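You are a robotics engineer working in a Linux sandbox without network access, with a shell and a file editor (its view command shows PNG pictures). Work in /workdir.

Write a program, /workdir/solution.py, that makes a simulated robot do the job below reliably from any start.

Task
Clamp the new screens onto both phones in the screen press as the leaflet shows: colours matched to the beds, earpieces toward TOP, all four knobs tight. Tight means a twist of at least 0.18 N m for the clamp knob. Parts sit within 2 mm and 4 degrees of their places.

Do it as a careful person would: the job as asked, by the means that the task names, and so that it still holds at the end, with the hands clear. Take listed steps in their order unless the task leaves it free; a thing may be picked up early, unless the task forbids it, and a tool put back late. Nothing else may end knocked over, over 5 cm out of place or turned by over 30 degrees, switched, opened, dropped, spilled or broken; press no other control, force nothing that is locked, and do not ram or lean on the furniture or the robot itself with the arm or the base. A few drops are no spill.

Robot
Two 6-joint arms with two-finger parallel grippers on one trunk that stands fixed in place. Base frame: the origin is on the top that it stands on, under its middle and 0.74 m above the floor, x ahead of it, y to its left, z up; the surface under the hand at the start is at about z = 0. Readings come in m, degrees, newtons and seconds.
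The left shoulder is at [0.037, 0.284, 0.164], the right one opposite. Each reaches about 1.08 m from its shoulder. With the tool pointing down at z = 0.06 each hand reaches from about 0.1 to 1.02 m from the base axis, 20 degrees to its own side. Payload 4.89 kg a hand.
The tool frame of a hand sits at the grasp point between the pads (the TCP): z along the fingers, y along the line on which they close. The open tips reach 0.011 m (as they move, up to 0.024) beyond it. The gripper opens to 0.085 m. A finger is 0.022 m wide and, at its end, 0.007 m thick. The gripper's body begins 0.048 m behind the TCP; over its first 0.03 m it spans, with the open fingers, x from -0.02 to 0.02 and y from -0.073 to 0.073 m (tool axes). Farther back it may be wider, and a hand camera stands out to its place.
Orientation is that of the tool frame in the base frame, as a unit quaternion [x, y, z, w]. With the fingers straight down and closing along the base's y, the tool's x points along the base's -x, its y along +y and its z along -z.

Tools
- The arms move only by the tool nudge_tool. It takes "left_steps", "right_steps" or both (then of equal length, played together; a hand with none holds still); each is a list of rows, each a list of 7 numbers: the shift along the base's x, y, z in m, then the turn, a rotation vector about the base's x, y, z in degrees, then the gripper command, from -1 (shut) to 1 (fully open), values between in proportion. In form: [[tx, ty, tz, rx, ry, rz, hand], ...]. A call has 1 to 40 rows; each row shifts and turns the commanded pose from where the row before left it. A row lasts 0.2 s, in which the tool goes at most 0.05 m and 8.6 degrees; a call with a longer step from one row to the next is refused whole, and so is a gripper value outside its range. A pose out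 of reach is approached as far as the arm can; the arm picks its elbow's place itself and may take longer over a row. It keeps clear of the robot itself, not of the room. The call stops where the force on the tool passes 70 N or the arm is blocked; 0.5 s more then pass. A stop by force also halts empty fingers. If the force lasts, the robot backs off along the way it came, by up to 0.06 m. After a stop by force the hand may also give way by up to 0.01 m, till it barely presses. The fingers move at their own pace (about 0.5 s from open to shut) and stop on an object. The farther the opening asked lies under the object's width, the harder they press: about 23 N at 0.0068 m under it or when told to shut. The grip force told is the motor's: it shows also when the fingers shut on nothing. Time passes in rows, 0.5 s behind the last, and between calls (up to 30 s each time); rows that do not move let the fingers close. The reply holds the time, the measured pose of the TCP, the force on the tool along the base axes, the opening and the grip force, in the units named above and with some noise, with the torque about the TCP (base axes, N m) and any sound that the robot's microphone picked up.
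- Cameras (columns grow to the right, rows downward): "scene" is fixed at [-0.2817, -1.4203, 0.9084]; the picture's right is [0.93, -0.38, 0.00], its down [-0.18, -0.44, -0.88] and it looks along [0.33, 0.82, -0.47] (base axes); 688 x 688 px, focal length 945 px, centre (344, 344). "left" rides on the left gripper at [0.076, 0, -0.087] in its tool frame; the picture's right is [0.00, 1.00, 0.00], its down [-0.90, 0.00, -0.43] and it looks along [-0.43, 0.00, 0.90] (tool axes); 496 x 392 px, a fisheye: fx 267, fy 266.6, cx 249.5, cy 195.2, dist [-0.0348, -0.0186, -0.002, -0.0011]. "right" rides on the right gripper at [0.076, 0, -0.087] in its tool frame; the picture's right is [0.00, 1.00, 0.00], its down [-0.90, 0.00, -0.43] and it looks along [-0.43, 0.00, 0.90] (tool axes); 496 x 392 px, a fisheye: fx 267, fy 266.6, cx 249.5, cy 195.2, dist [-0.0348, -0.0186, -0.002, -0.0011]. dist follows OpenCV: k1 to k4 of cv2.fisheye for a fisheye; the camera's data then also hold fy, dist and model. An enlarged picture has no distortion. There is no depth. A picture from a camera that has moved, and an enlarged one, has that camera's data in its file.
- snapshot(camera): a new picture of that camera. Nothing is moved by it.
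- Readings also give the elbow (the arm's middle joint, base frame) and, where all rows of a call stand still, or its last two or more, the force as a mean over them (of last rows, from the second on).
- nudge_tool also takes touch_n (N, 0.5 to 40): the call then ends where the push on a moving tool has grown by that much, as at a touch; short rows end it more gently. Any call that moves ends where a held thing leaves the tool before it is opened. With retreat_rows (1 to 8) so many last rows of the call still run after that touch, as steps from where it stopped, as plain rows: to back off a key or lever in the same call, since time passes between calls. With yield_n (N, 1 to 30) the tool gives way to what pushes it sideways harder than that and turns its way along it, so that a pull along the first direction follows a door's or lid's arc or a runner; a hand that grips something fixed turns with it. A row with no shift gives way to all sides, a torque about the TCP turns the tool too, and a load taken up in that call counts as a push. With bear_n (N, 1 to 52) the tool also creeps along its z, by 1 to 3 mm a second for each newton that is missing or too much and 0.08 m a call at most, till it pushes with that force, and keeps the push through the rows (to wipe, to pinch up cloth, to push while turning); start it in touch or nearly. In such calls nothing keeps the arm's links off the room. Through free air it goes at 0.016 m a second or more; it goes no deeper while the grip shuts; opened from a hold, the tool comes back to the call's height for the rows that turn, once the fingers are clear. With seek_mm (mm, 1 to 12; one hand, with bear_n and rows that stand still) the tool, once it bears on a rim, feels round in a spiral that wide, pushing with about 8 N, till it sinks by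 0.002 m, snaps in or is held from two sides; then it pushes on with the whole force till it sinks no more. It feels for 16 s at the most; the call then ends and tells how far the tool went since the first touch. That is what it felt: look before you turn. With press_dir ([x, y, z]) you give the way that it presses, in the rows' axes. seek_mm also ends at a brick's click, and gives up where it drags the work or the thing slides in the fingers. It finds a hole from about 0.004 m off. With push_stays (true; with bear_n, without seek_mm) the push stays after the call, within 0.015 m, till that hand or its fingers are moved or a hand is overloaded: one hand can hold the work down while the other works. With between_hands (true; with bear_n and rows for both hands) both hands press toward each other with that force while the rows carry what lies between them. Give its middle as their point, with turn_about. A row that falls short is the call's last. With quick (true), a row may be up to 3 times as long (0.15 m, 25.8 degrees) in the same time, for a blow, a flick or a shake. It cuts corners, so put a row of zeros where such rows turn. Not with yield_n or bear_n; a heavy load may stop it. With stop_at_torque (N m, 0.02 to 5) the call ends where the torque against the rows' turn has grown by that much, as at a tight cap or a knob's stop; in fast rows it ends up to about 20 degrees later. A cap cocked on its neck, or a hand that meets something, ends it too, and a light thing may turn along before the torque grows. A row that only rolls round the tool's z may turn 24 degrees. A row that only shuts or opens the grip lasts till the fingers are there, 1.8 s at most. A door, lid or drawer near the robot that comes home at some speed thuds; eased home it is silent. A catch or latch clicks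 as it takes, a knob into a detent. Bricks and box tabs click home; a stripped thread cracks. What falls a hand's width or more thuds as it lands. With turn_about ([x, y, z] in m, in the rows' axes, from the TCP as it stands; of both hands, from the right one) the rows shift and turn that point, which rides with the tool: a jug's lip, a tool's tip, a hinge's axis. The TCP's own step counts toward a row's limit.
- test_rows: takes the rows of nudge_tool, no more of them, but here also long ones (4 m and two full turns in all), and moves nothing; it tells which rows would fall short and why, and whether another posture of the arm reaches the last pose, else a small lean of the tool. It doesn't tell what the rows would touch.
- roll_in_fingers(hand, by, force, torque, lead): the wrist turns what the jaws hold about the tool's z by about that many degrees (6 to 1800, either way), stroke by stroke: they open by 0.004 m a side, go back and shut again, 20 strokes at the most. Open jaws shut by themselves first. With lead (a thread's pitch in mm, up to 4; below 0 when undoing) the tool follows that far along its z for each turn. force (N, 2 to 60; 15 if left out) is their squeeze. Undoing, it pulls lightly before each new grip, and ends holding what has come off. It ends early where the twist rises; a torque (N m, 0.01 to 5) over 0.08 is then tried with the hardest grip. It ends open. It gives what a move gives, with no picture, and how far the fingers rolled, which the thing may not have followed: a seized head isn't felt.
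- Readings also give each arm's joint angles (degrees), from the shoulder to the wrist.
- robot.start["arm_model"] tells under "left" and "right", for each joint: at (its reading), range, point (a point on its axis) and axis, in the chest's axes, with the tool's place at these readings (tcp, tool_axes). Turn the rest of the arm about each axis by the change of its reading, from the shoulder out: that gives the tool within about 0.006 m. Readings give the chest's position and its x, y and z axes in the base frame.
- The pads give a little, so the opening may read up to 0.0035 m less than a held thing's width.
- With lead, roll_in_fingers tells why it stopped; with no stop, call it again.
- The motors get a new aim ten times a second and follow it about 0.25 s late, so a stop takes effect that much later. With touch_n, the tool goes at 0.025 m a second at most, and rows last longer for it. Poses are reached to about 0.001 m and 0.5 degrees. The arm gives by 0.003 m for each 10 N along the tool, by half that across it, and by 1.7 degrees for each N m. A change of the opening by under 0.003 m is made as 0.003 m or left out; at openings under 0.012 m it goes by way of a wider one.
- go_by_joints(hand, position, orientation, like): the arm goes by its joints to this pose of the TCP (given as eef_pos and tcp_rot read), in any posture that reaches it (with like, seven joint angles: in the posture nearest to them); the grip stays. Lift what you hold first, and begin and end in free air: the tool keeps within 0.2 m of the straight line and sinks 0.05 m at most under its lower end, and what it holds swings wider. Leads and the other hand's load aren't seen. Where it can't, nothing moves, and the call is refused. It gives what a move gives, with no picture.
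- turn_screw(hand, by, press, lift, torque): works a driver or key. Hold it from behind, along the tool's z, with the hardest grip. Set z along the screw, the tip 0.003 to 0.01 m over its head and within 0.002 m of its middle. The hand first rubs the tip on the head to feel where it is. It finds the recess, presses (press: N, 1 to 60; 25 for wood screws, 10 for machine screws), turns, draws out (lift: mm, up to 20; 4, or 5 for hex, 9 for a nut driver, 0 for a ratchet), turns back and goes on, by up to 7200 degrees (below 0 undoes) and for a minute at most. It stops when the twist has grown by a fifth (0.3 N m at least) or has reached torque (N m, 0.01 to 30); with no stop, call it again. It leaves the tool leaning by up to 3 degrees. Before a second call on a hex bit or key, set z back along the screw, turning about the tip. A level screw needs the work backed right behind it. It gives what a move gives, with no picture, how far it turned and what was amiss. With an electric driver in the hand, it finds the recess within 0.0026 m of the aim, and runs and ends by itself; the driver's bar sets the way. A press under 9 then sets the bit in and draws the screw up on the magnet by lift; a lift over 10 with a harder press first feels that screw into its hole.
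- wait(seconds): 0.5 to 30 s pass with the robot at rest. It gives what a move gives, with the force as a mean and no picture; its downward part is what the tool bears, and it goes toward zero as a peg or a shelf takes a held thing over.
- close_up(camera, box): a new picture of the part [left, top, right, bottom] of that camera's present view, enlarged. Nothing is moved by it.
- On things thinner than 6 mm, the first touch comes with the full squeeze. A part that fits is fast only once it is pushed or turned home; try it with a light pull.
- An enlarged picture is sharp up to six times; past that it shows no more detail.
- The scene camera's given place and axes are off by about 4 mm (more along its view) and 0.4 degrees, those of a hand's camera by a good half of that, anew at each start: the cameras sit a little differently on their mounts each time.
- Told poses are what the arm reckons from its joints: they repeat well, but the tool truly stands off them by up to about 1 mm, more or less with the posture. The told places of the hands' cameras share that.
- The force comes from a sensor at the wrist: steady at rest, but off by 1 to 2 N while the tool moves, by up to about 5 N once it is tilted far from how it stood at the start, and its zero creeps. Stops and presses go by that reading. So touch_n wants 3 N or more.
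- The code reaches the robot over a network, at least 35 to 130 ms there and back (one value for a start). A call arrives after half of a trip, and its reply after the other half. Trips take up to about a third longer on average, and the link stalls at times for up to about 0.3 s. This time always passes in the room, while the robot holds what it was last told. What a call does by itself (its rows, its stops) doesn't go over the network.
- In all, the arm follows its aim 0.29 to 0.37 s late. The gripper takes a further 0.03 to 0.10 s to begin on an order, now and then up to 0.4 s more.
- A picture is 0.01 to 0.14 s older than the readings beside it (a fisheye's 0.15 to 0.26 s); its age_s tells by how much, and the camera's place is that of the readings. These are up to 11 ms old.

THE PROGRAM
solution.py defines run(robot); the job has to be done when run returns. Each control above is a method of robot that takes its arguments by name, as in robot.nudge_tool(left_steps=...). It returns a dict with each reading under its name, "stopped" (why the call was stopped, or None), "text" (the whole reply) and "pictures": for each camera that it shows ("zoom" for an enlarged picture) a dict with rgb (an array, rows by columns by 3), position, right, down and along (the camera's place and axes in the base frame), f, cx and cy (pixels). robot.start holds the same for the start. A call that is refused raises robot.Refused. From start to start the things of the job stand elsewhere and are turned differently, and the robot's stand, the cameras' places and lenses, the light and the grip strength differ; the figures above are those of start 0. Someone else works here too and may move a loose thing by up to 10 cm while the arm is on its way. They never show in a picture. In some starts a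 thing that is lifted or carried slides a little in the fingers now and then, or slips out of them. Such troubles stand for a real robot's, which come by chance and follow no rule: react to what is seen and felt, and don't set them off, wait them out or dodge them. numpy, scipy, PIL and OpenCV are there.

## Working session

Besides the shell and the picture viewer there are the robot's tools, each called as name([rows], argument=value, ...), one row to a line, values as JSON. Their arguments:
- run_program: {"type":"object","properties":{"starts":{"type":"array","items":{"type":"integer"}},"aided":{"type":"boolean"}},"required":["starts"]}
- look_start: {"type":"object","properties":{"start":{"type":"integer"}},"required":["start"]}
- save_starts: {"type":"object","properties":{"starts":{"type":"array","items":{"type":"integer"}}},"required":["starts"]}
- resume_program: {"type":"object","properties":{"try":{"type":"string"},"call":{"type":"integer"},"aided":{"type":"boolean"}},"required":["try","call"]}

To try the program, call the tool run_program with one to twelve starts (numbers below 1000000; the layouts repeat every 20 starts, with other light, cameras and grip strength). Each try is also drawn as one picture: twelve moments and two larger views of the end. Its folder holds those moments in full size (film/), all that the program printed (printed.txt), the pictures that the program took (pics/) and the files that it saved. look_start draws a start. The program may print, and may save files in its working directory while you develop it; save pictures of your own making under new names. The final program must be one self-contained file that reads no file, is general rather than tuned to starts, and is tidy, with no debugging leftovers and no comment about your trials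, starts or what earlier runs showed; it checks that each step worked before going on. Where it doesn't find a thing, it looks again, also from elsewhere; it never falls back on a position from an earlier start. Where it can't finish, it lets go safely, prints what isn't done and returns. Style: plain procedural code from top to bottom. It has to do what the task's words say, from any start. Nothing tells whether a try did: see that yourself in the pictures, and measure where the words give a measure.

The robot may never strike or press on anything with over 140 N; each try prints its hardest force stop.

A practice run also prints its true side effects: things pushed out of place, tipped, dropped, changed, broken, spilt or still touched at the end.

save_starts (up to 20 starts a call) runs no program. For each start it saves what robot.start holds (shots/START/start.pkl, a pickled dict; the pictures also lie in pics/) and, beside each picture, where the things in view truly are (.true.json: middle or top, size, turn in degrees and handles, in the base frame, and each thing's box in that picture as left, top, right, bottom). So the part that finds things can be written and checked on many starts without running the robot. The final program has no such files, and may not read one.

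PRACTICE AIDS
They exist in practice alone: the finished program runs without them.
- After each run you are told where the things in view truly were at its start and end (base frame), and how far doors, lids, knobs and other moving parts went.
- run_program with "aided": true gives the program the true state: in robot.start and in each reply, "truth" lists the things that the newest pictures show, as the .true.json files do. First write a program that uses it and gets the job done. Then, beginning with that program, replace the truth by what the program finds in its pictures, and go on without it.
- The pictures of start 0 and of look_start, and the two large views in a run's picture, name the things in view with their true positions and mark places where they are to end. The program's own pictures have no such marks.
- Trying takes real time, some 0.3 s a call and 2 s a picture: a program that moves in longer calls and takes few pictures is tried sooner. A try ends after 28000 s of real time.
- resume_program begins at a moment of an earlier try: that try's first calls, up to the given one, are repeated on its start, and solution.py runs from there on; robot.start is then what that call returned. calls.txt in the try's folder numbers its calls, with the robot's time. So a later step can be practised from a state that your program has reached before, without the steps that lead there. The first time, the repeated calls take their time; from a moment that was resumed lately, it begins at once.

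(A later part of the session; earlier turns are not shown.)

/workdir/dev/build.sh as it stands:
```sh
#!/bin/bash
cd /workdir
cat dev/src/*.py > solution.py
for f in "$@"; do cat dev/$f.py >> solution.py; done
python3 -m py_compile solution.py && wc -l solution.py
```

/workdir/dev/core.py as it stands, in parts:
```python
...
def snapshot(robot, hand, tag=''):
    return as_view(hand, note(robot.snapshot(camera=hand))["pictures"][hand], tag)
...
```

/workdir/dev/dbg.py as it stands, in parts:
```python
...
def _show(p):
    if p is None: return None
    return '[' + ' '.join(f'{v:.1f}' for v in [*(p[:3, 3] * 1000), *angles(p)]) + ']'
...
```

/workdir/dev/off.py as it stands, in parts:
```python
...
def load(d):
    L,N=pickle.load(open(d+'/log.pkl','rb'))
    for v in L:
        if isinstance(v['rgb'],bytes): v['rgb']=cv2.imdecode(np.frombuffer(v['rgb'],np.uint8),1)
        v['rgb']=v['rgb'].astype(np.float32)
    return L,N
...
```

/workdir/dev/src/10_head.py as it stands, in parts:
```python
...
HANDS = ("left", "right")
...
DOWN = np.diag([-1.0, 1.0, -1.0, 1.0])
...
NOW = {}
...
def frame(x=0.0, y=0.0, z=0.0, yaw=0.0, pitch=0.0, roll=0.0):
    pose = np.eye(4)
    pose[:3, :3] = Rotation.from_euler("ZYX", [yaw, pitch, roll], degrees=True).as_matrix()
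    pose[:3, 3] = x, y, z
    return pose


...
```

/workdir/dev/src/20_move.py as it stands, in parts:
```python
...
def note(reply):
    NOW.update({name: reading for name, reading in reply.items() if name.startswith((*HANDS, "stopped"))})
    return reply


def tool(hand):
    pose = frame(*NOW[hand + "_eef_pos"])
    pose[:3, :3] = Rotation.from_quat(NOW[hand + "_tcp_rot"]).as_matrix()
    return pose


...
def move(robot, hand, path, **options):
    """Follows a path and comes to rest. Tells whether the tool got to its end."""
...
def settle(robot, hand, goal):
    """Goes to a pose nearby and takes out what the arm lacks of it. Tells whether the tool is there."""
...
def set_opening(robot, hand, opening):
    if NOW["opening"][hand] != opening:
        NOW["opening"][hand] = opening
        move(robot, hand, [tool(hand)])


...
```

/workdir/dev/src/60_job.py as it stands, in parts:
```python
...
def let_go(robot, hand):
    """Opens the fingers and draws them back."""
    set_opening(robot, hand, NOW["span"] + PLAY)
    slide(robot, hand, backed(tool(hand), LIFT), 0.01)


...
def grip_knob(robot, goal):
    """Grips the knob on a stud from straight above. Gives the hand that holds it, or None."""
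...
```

View /workdir/pics/m214.png

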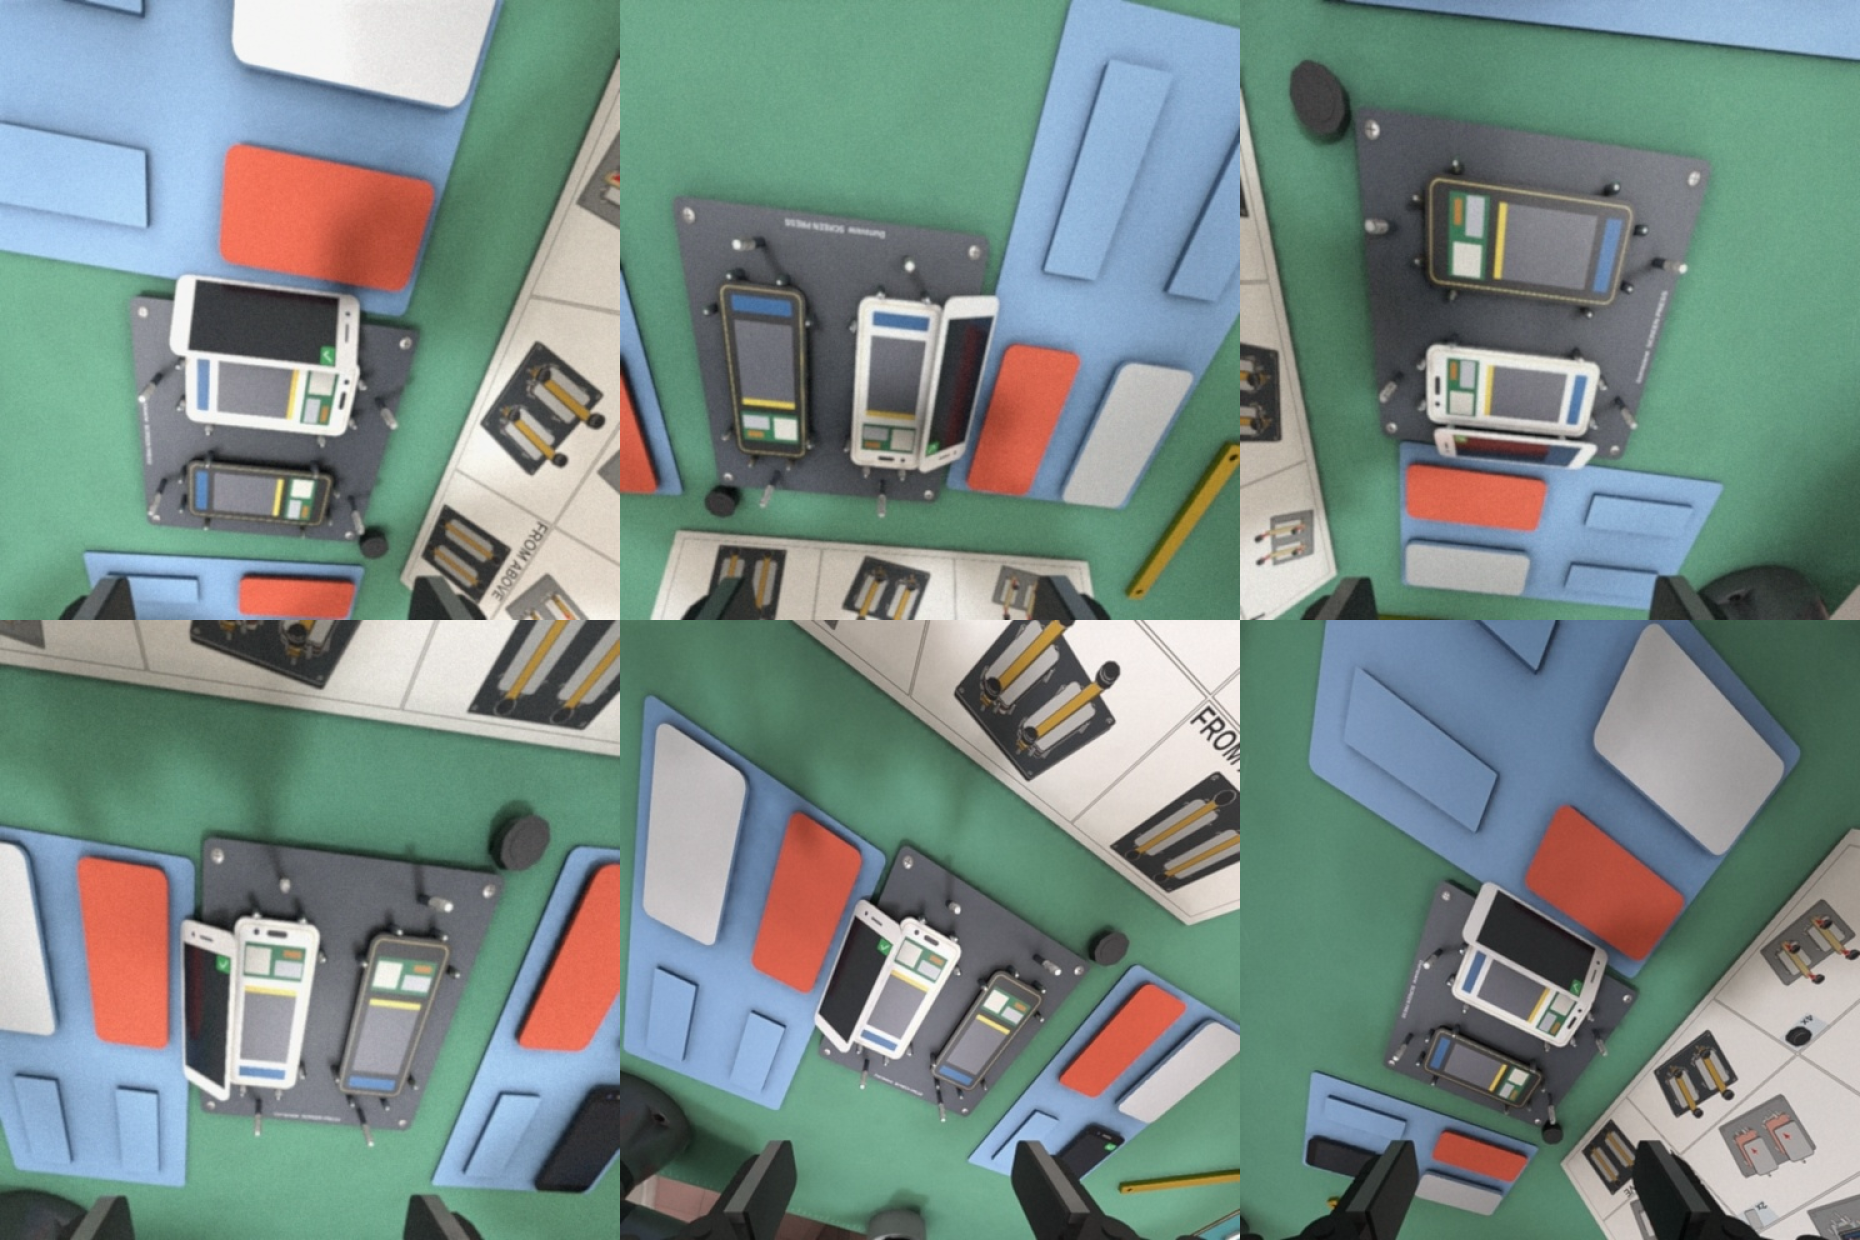

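View /workdir/pics/m232.png

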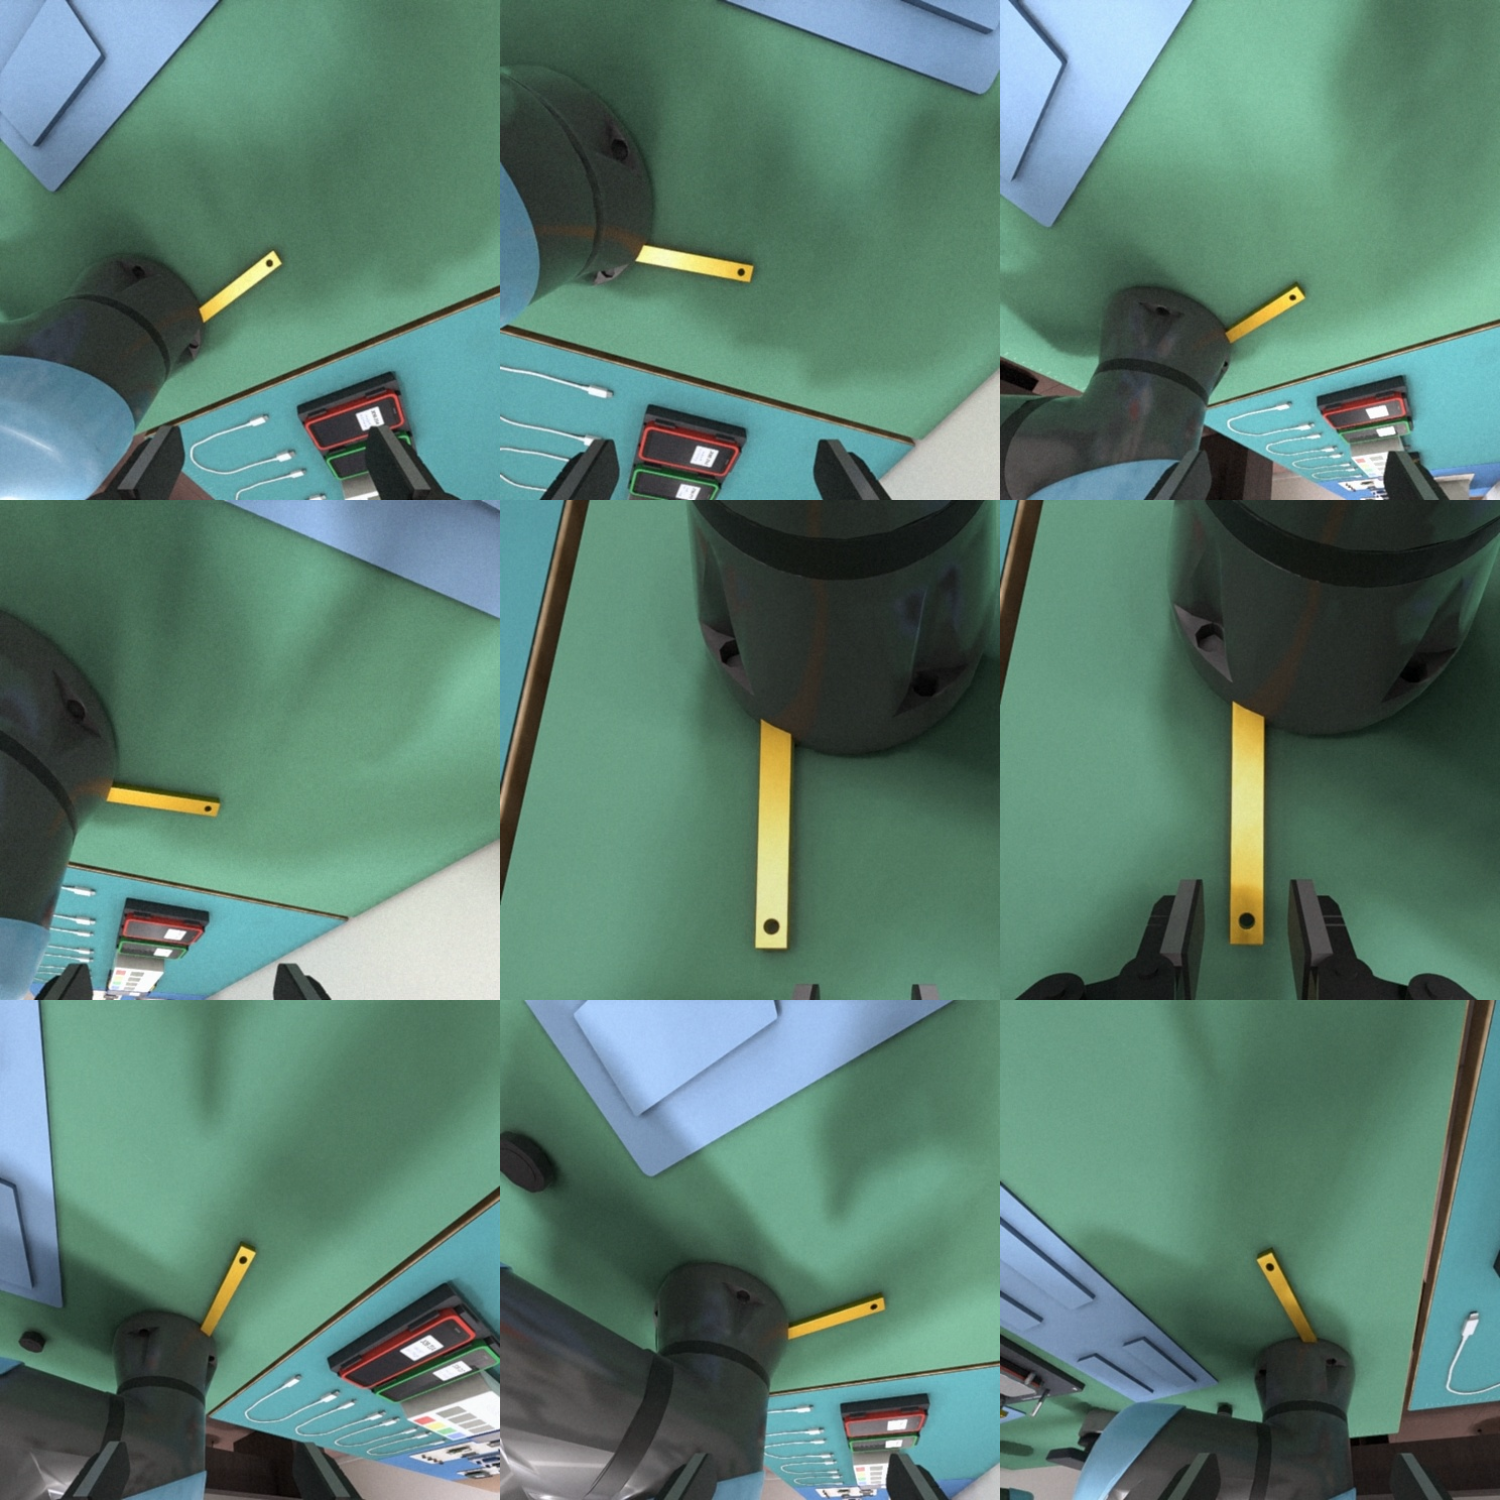

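```bash
cd /workdir && cat dev/cont.sh; cat dev/cont.py | cut -c1-300 | head -30; sed -n '860,866p' runs/044_start229/calls.txt
```

```text
#!/bin/bash
# cont.sh run count [state]
cd /workdir; sed -e "s/RUN/$1/; s/COUNT/$2/; s/STATE/${3:-None}/g" dev/cont.tpl > dev/cont.py; dev/build.sh dbg cont; tail -1 runs/$1/calls.txt

def _run(robot):
    N = _pickle.load(open('/workdir/runs/026_start160/log.pkl', 'rb'))[1]
    NOW.update({k: v for k, v in N.items() if not k.startswith('_')})
    if None: NOW.update({k: v for k, v in N['_states'][None].items() if not k.startswith('_')})
    note(robot.start)
    NOW.update(aim={h: tool(h) for h in HANDS}, opening={h: min(.085, NOW[h + '_grip_width']) for h in HANDS}, failed=[], blocked=[])
    NOW["working"] = min(HANDS, key=lambda h: tool(h)[2, 3])
    parts = list_parts()
    for part in parts[len(NOW['placed']):][:1]:
        try: bring(robot, part)
        except RuntimeError as e: print(e)
860 2123.2 s nudge_tool
861 2124.7 s nudge_tool
862 2126.1 s nudge_tool
863 2127.4 s nudge_tool
864 2129.8 s nudge_tool
865 2131.3 s nudge_tool
866 2141.3 s roll_in_fingers
```

```bash
cd /workdir && sed -i 's/aim={h: tool(h) for h in HANDS}, //' dev/cont.tpl && cat dev/cont.tpl && cat > dev/x229.py <<'EOF'

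def _run(robot):
    N = _pickle.load(open('/workdir/runs/044_start229/log.pkl', 'rb'))[1]
    NOW.update({k: v for k, v in N.items() if not k.startswith('_')})
    note(robot.start)
    NOW.update(opening={h: min(.085, NOW[h + '_grip_width']) for h in HANDS}, failed=[], blocked=[], working='right')
    hand = 'right'; goal = NOW['placed'][-2]['goal']
    def yaw():
        r = robot.snapshot(camera='right')
        return [(t['centre'], t['yaw']) for t in r['truth'] if t['name'] == 'clamp knob' and abs(t['centre'][0] - .234) < .01 and t['centre'][1] < 0]
    let_go(robot, hand); print(yaw())
    for rep in range(2):
        grip_knob(robot, goal); out = [NOW[hand + '_ft_torque'][2]]
        for i in range(14):
            move(robot, hand, [tool(hand) @ frame(yaw=3)])
            out.append(NOW[hand + '_ft_torque'][2])
        print('TORQUE', NOW[hand + '_grip_force'], NOW[hand + '_grip_width'], np.round(np.array(out) - out[0], 3).tolist())
        let_go(robot, hand); print(yaw())
    for tq, by in ((.27, 180), (.27, 180), (.22, 180), (.22, 180), (.27, 60), (.27, 60), (.27, 30), (.2, 30)):
        grip_knob(robot, goal)
        r = note(robot.roll_in_fingers(hand=hand, by=by, force=60, torque=tq, lead=1.0)); NOW["opening"][hand] = NOW[hand + "_grip_width"]
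        print(tq, by, r['text'].split('chest axes')[-1].split('\n')[1:], r['right_grip_force'])
        let_go(robot, hand); print(yaw())
EOF
dev/build.sh dbg x229
```

```text
def _run(robot):
    N = _pickle.load(open('/workdir/runs/RUN/log.pkl', 'rb'))[1]
    NOW.update({k: v for k, v in N.items() if not k.startswith('_')})
    if STATE: NOW.update({k: v for k, v in N['_states'][STATE].items() if not k.startswith('_')})
    note(robot.start)
    NOW.update(opening={h: min(.085, NOW[h + '_grip_width']) for h in HANDS}, failed=[], blocked=[])
    NOW["working"] = min(HANDS, key=lambda h: tool(h)[2, 3])
    parts = list_parts()
    for part in parts[len(NOW['placed']):][:COUNT]:
        try: bring(robot, part)
        except RuntimeError as e: print(e)
1511 solution.py
```

resume_program(try="044_start229", call=864, aided=true)

```text
start 229: the program ran to its end; ended at 2425 s after 150 calls; force stops 0; side effects: none; picture: runs/045_start229/film.png
truly, at the start (base frame, m): white phone body middle [0.157, 0.12, 0.015], turned -75.0 degrees; white phone screen middle [0.135, 0.205, 0.012], turned -75.0 degrees; rubber pad middle [0.308, 0.16, 0.013], turned -75.0 degrees; pressure plate middle [0.286, 0.245, 0.014], turned -75.0 degrees; clamp bar middle [0.287, 0.37, 0.005], turned 84.0 degrees; black phone body middle [0.191, -0.157, 0.015], turned -91.0 degrees; black phone screen middle [0.189, -0.245, 0.012], turned -91.0 degrees; rubber pad middle [0.346, -0.159, 0.013], turned -91.0 degrees; pressure plate middle [0.345, -0.247, 0.014], turned -91.0 degrees; clamp bar middle [0.236, -0.377, 0.005], turned -89.0 degrees; clamp knob middle [0.273, 0.454, 0.01], turned 132.0 degrees; clamp knob middle [0.46, 0.277, 0.01], turned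 -80.0 degrees; clamp knob middle [0.396, -0.338, 0.01], turned 87.0 degrees; clamp knob middle [0.514, -0.306, 0.01], turned -134.0 degrees; press leaflet middle [0.567, 0.0, 0.133], turned -91.0 degrees; red phone middle [0.346, -0.73, 0.029], turned -90.0 degrees
truly, at the end (base frame, m): white phone body middle [0.318, 0.031, 0.02], turned -90.0 degrees; white phone screen middle [0.318, 0.031, 0.025], turned -90.0 degrees; rubber pad middle [0.318, 0.031, 0.028], turned -90.0 degrees; pressure plate middle [0.318, 0.031, 0.033], turned -90.0 degrees; clamp bar middle [0.318, 0.03, 0.041], turned 90.0 degrees; black phone body middle [0.318, -0.061, 0.02], turned -90.0 degrees; black phone screen middle [0.318, -0.061, 0.025], turned -90.0 degrees; rubber pad middle [0.318, -0.061, 0.028], turned -90.0 degrees; pressure plate middle [0.318, -0.061, 0.033], turned -90.0 degrees; clamp bar middle [0.317, -0.061, 0.041], turned -91.0 degrees; clamp knob middle [0.402, -0.061, 0.057], turned 145.0 degrees; clamp knob middle [0.234, 0.031, 0.056], turned -96.0 degrees; clamp knob middle [0.234, -0.061, 0.057], turned -36.0 degrees; clamp knob middle [0.402, 0.031, 0.057], turned 82.0 degrees; ribbed screen rest middle [0.268, -0.202, 0.006], turned -91.0 degrees; ribbed screen rest middle [0.222, 0.182, 0.006], turned -75.0 degrees
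[([0.234, -0.061, 0.057], -36.0)]
TORQUE 20.3 0.0281 [0.0, 0.26, 0.2, 0.17, 0.1, 0.14, 0.1, -0.02, 0.07, 0.23, 0.21, 0.26, 0.24, 0.14, 0.11]
[([0.234, -0.061, 0.057], -36.0)]
TORQUE 21.3 0.0281 [0.0, 0.21, 0.18, 0.13, 0.12, 0.11, 0.02, 0.02, 0.04, 0.21, 0.17, 0.12, 0.11, 0.16, 0.14]
[([0.234, -0.061, 0.057], -36.0)]
0.27 180 ['fingers rolled: 180.0', 'strokes: 2'] 0.1
[([0.234, -0.061, 0.057], -36.0)]
0.27 180 ['fingers rolled: 180.0', 'strokes: 2'] 0.1
[([0.234, -0.061, 0.057], -36.0)]
0.22 180 ['fingers rolled: 180.0', 'strokes: 2'] 0.1
[([0.234, -0.061, 0.057], -36.0)]
0.22 180 ['fingers rolled: 57.0', 'strokes: 2', 'stopped: the twist at the wrist rose to the torque asked for'] 0.0
[([0.234, -0.061, 0.057], -36.0)]
0.27 60 ['fingers rolled: 60.0', 'strokes: 1'] 0.0
[([0.234, -0.061, 0.057], -36.0)]
0.27 60 ['fingers rolled: 60.0', 'strokes: 1'] 0.0
[([0.234, -0.061, 0.057], -36.0)]
0.27 30 ['fingers rolled: 30.0', 'strokes: 1'] 0.1
[([0.234, -0.061, 0.057], -36.0)]
0.2 30 ['fingers rolled: 0.0', 'strokes: 2', 'stopped: the twist at the wrist rose to the torque asked for'] 0.1
[([0.234, -0.061, 0.057], -36.0)]
```

```bash
cd /workdir && grep -m1 "passed its limit" runs/044_start217/dbg.txt; grep -B8 -m1 "passed its limit" runs/044_start212/dbg.txt | cut -c1-200; cat > dev/x212.py <<'EOF'

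def _run(robot):
    N = _pickle.load(open('/workdir/runs/044_start212/log.pkl', 'rb'))[1]
    NOW.update({k: v for k, v in N.items() if not k.startswith('_')})
    note(robot.start)
    NOW.update(opening={h: min(.085, NOW[h + '_grip_width']) for h in HANDS}, failed=[], blocked=[], working='left')
    hand = 'left'; home = tool(hand)
    def st(): return np.round((tool(hand) - home)[:3, 3] * 1000, 1).tolist(), NOW[hand + '_grip_width'], NOW[hand + '_ft_force'], (NOW['stopped'] or '')[:90]
    for staged in (0, 1):
        for off in (0, 0, 1, -1, 2, -2):
            if off or staged: settle(robot, hand, home @ frame(0, off / 1000))
            if staged: set_opening(robot, hand, 0.026)
            set_opening(robot, hand, 0); print(staged, off, *st())
            set_opening(robot, hand, 0.04)
EOF
dev/build.sh dbg x212
```

```text
1966.4 #849     roll_in_fingers {'hand': 'left', 'by': 180, 'force': 60, 'torque': 0.27, 'lead': 1.0} [0.283, 0.1802, 0.0778] 0.0319 [0.0, -1.0, -0.6] stops so far: 1, the hardest at 70 N | stopped: the force on the tool passed its limit at 70 N (the readings are from after the stop); the commanded pose is now the measured one | fingers rolled: 30.0 | strokes: 1 | 
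1843.2 #829     roll_in_fingers {'hand': 'left', 'by': 180, 'force': 60, 'torque': 0.27, 'lead': 1.0} [0.1338, -0.0112, 0.079] 0.0412 [0.3, -1.3, -0.5] fingers rolled: 26.0 | strokes: 2 | stopped: the
1858.7 #839     nudge_tool {'touch_n': 5} [0.3018, -0.0119, 0.0796] 0.0412 [-0.2, -1.3, -0.4] 
1875.7 #841     roll_in_fingers {'hand': 'left', 'by': 180, 'force': 60, 'torque': 0.27, 'lead': 1.0} [0.3012, -0.0115, 0.0796] 0.0412 [-0.3, -0.9, -0.8] fingers rolled: 31.0 | strokes: 2 | stopped: t
1891.2 #851     nudge_tool {'touch_n': 5} [0.1338, 0.0809, 0.0791] 0.0412 [0.2, 0.2, -0.6] 
1905.5 #853     roll_in_fingers {'hand': 'left', 'by': 180, 'force': 60, 'torque': 0.27, 'lead': 1.0} [0.1337, 0.0809, 0.0791] 0.0412 [-0.3, -0.3, -0.8] fingers rolled: 0.0 | strokes: 2 | stopped: the
1920.9 #863     nudge_tool {'touch_n': 5} [0.3023, 0.0809, 0.0794] 0.0412 [-0.3, -0.8, -0.7] 
1934.8 #865     roll_in_fingers {'hand': 'left', 'by': 180, 'force': 60, 'torque': 0.27, 'lead': 1.0} [0.3019, 0.0812, 0.0794] 0.0412 [0.0, -1.1, -0.3] fingers rolled: 0.0 | strokes: 2 | stopped: the 
1950.7 #875     nudge_tool {'touch_n': 5} [0.1345, -0.0114, 0.0801] 0.0412 [-0.3, -0.6, -0.3] 
1951.6 #876     nudge_tool {} [0.1344, -0.011, 0.0799] 0.0283 [-0.4, -1.0, -0.3] stops so far: 1, the hardest at 70 N | stopped in row 1 (left hand): the force on the tool passed its limit at 70 N (th
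1502 solution.py
```

resume_program(try="044_start212", call=875, aided=true)

```text
start 212: the program ran to its end; ended at 2061 s after 79 calls; force stops 1, the hardest at 70 N; side effects: none; picture: runs/046_start212/film.png
truly, at the start (base frame, m): white phone body middle [0.133, 0.197, 0.015], turned -82.0 degrees; white phone screen middle [0.121, 0.284, 0.012], turned -82.0 degrees; rubber pad middle [0.288, 0.219, 0.013], turned -82.0 degrees; pressure plate middle [0.275, 0.306, 0.014], turned -82.0 degrees; clamp bar middle [0.256, 0.526, 0.005], turned -152.0 degrees; black phone body middle [0.127, -0.142, 0.015], turned -84.0 degrees; black phone screen middle [0.136, -0.23, 0.012], turned -84.0 degrees; rubber pad middle [0.282, -0.126, 0.013], turned -84.0 degrees; pressure plate middle [0.291, -0.214, 0.014], turned -84.0 degrees; clamp bar middle [0.219, -0.469, 0.005], turned 99.0 degrees; clamp knob middle [0.473, 0.409, 0.01], turned 153.0 degrees; clamp knob middle [0.145, 0.516, 0.01], turned 10.0 degrees; clamp knob middle [0.407, -0.248, 0.01], turned -57.0 degrees; clamp knob middle [-0.001, -0.251, 0.01], turned -157.0 degrees; press leaflet middle [0.491, 0.027, 0.133], turned -92.0 degrees; ribbed screen rest middle [0.209, -0.178, 0.006], turned -84.0 degrees
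truly, at the end (base frame, m): white phone body middle [0.218, 0.081, 0.02], turned -90.0 degrees; white phone screen middle [0.218, 0.081, 0.025], turned -90.0 degrees; rubber pad middle [0.218, 0.081, 0.028], turned -90.0 degrees; pressure plate middle [0.218, 0.081, 0.033], turned -90.0 degrees; clamp bar middle [0.218, 0.081, 0.041], turned -90.0 degrees; black phone body middle [0.218, -0.011, 0.02], turned -90.0 degrees; black phone screen middle [0.218, -0.011, 0.025], turned -91.0 degrees; rubber pad middle [0.218, -0.011, 0.028], turned -90.0 degrees; pressure plate middle [0.218, -0.011, 0.033], turned -90.0 degrees; clamp bar middle [0.219, -0.011, 0.041], turned 90.0 degrees; clamp knob middle [0.302, -0.011, 0.057], turned 121.0 degrees; clamp knob middle [0.134, -0.011, 0.057], turned -30.0 degrees; clamp knob middle [0.302, 0.081, 0.057], turned -92.0 degrees; clamp knob middle [0.134, 0.081, 0.057], turned 152.0 degrees; ribbed screen rest middle [0.209, -0.178, 0.006], turned -84.0 degrees; ribbed screen rest middle [0.204, 0.251, 0.006], turned -82.0 degrees
0 0 [-0.1, 0.4, -0.2] 0.0283 [-0.4, -1.0, -0.3] stopped in row 1 (left hand): the force on the tool passed its limit at 70 N (the readings
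0 0 [-0.2, 0.5, -0.2] 0.0272 [-1.1, 0.4, 1.8] 
0 1 [-0.2, 0.4, -0.1] 0.0272 [-1.8, 1.4, 1.9] 
0 -1 [0.6, 0.6, -0.5] 0.0272 [-1.9, 5.5, 2.0] 
0 2 [-0.3, 0.5, 0.7] 0.0272 [1.3, -7.6, -1.0] 
0 -2 [0.5, 0.6, -0.6] 0.0272 [-3.3, 6.9, 1.2] 
1 0 [0.3, 0.3, 0.7] 0.0272 [-1.4, 2.1, 1.7] 
1 0 [-0.4, 0.2, 0.1] 0.0272 [-1.8, 1.6, 2.1] 
1 1 [-0.2, 0.5, 0.3] 0.0272 [-1.8, -2.2, 1.4] 
1 -1 [0.5, 0.5, 0.1] 0.0272 [-1.8, 5.1, 1.7] 
1 2 [0.2, 0.5, 0.3] 0.0272 [2.5, -3.7, -1.3] 
1 -2 [0.0, 0.1, -0.3] 0.0272 [-3.3, 4.1, -0.2]
```

```bash
cd /workdir && cat > dev/x212.py <<'EOF'

def _run(robot):
    N = _pickle.load(open('/workdir/runs/044_start212/log.pkl', 'rb'))[1]
    NOW.update({k: v for k, v in N.items() if not k.startswith('_')})
    note(robot.start)
    NOW.update(opening={h: min(.085, NOW[h + '_grip_width']) for h in HANDS}, failed=[], blocked=[], working='left')
    hand = 'left'; home = tool(hand); print(_show(home @ DOWN))
    def st(): return np.round((tool(hand) - home)[:3, 3] * 1000, 1).tolist(), NOW[hand + '_grip_width'], NOW[hand + '_grip_force'], NOW[hand + '_ft_force'], NOW[hand + '_ft_torque'], (NOW['stopped'] or '')[:90]
    for o in (0.033, 0.0295, 0.026, 0.022, 0):
        set_opening(robot, hand, o); print(o, *st())
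EOF
dev/build.sh dbg x212
```

```text
1498 solution.py
```

resume_program(try="044_start212", call=875, aided=true)

```text
start 212: the program ran to its end; ended at 1958 s after 5 calls; force stops 0; side effects: sp knob white1 is still touched; picture: runs/047_start212/film.png
truly, at the start (base frame, m): white phone body middle [0.133, 0.197, 0.015], turned -82.0 degrees; white phone screen middle [0.121, 0.284, 0.012], turned -82.0 degrees; rubber pad middle [0.288, 0.219, 0.013], turned -82.0 degrees; pressure plate middle [0.275, 0.306, 0.014], turned -82.0 degrees; clamp bar middle [0.256, 0.526, 0.005], turned -152.0 degrees; black phone body middle [0.127, -0.142, 0.015], turned -84.0 degrees; black phone screen middle [0.136, -0.23, 0.012], turned -84.0 degrees; rubber pad middle [0.282, -0.126, 0.013], turned -84.0 degrees; pressure plate middle [0.291, -0.214, 0.014], turned -84.0 degrees; clamp bar middle [0.219, -0.469, 0.005], turned 99.0 degrees; clamp knob middle [0.473, 0.409, 0.01], turned 153.0 degrees; clamp knob middle [0.145, 0.516, 0.01], turned 10.0 degrees; clamp knob middle [0.407, -0.248, 0.01], turned -57.0 degrees; clamp knob middle [-0.001, -0.251, 0.01], turned -157.0 degrees; press leaflet middle [0.491, 0.027, 0.133], turned -92.0 degrees; ribbed screen rest middle [0.209, -0.178, 0.006], turned -84.0 degrees
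truly, at the end (base frame, m): white phone body middle [0.218, 0.081, 0.02], turned -90.0 degrees; white phone screen middle [0.218, 0.081, 0.025], turned -90.0 degrees; rubber pad middle [0.218, 0.081, 0.028], turned -90.0 degrees; pressure plate middle [0.218, 0.081, 0.033], turned -90.0 degrees; clamp bar middle [0.218, 0.081, 0.041], turned -90.0 degrees; black phone body middle [0.218, -0.011, 0.02], turned -90.0 degrees; rubber pad middle [0.218, -0.011, 0.028], turned -90.0 degrees; pressure plate middle [0.218, -0.011, 0.033], turned -90.0 degrees; clamp bar middle [0.219, -0.011, 0.041], turned 90.0 degrees; clamp knob middle [0.302, -0.011, 0.057], turned 121.0 degrees; clamp knob middle [0.134, -0.011, 0.057], turned -31.0 degrees; clamp knob middle [0.302, 0.081, 0.057], turned -92.0 degrees; clamp knob middle [0.134, 0.081, 0.057], turned 152.0 degrees; ribbed screen rest middle [0.209, -0.178, 0.006], turned -84.0 degrees; ribbed screen rest middle [0.204, 0.251, 0.006], turned -82.0 degrees; press leaflet middle [0.491, 0.027, 0.133], turned -92.0 degrees
[134.5 -11.4 79.9 17.4 -0.1 0.2]
0.033 [-0.1, 0.3, -0.2] 0.0331 0.1 [-0.3, -1.2, -0.1] [0.16, -0.03, 0.01] 
0.0295 [-0.1, 0.3, -0.2] 0.0293 0.0 [-0.4, -1.1, -0.4] [0.15, -0.05, 0.01] 
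0.026 [-0.2, 0.5, -0.3] 0.0272 4.7 [-0.5, -1.3, -0.1] [0.2, -0.07, 0.0] 
0.022 [-0.2, 0.5, -0.2] 0.0272 25.1 [0.2, -2.2, -0.3] [0.22, 0.04, -0.03] 
0 [-0.2, 0.5, -0.2] 0.0272 41.6 [-0.7, 0.0, 1.4] [0.31, 0.02, -0.04]
```

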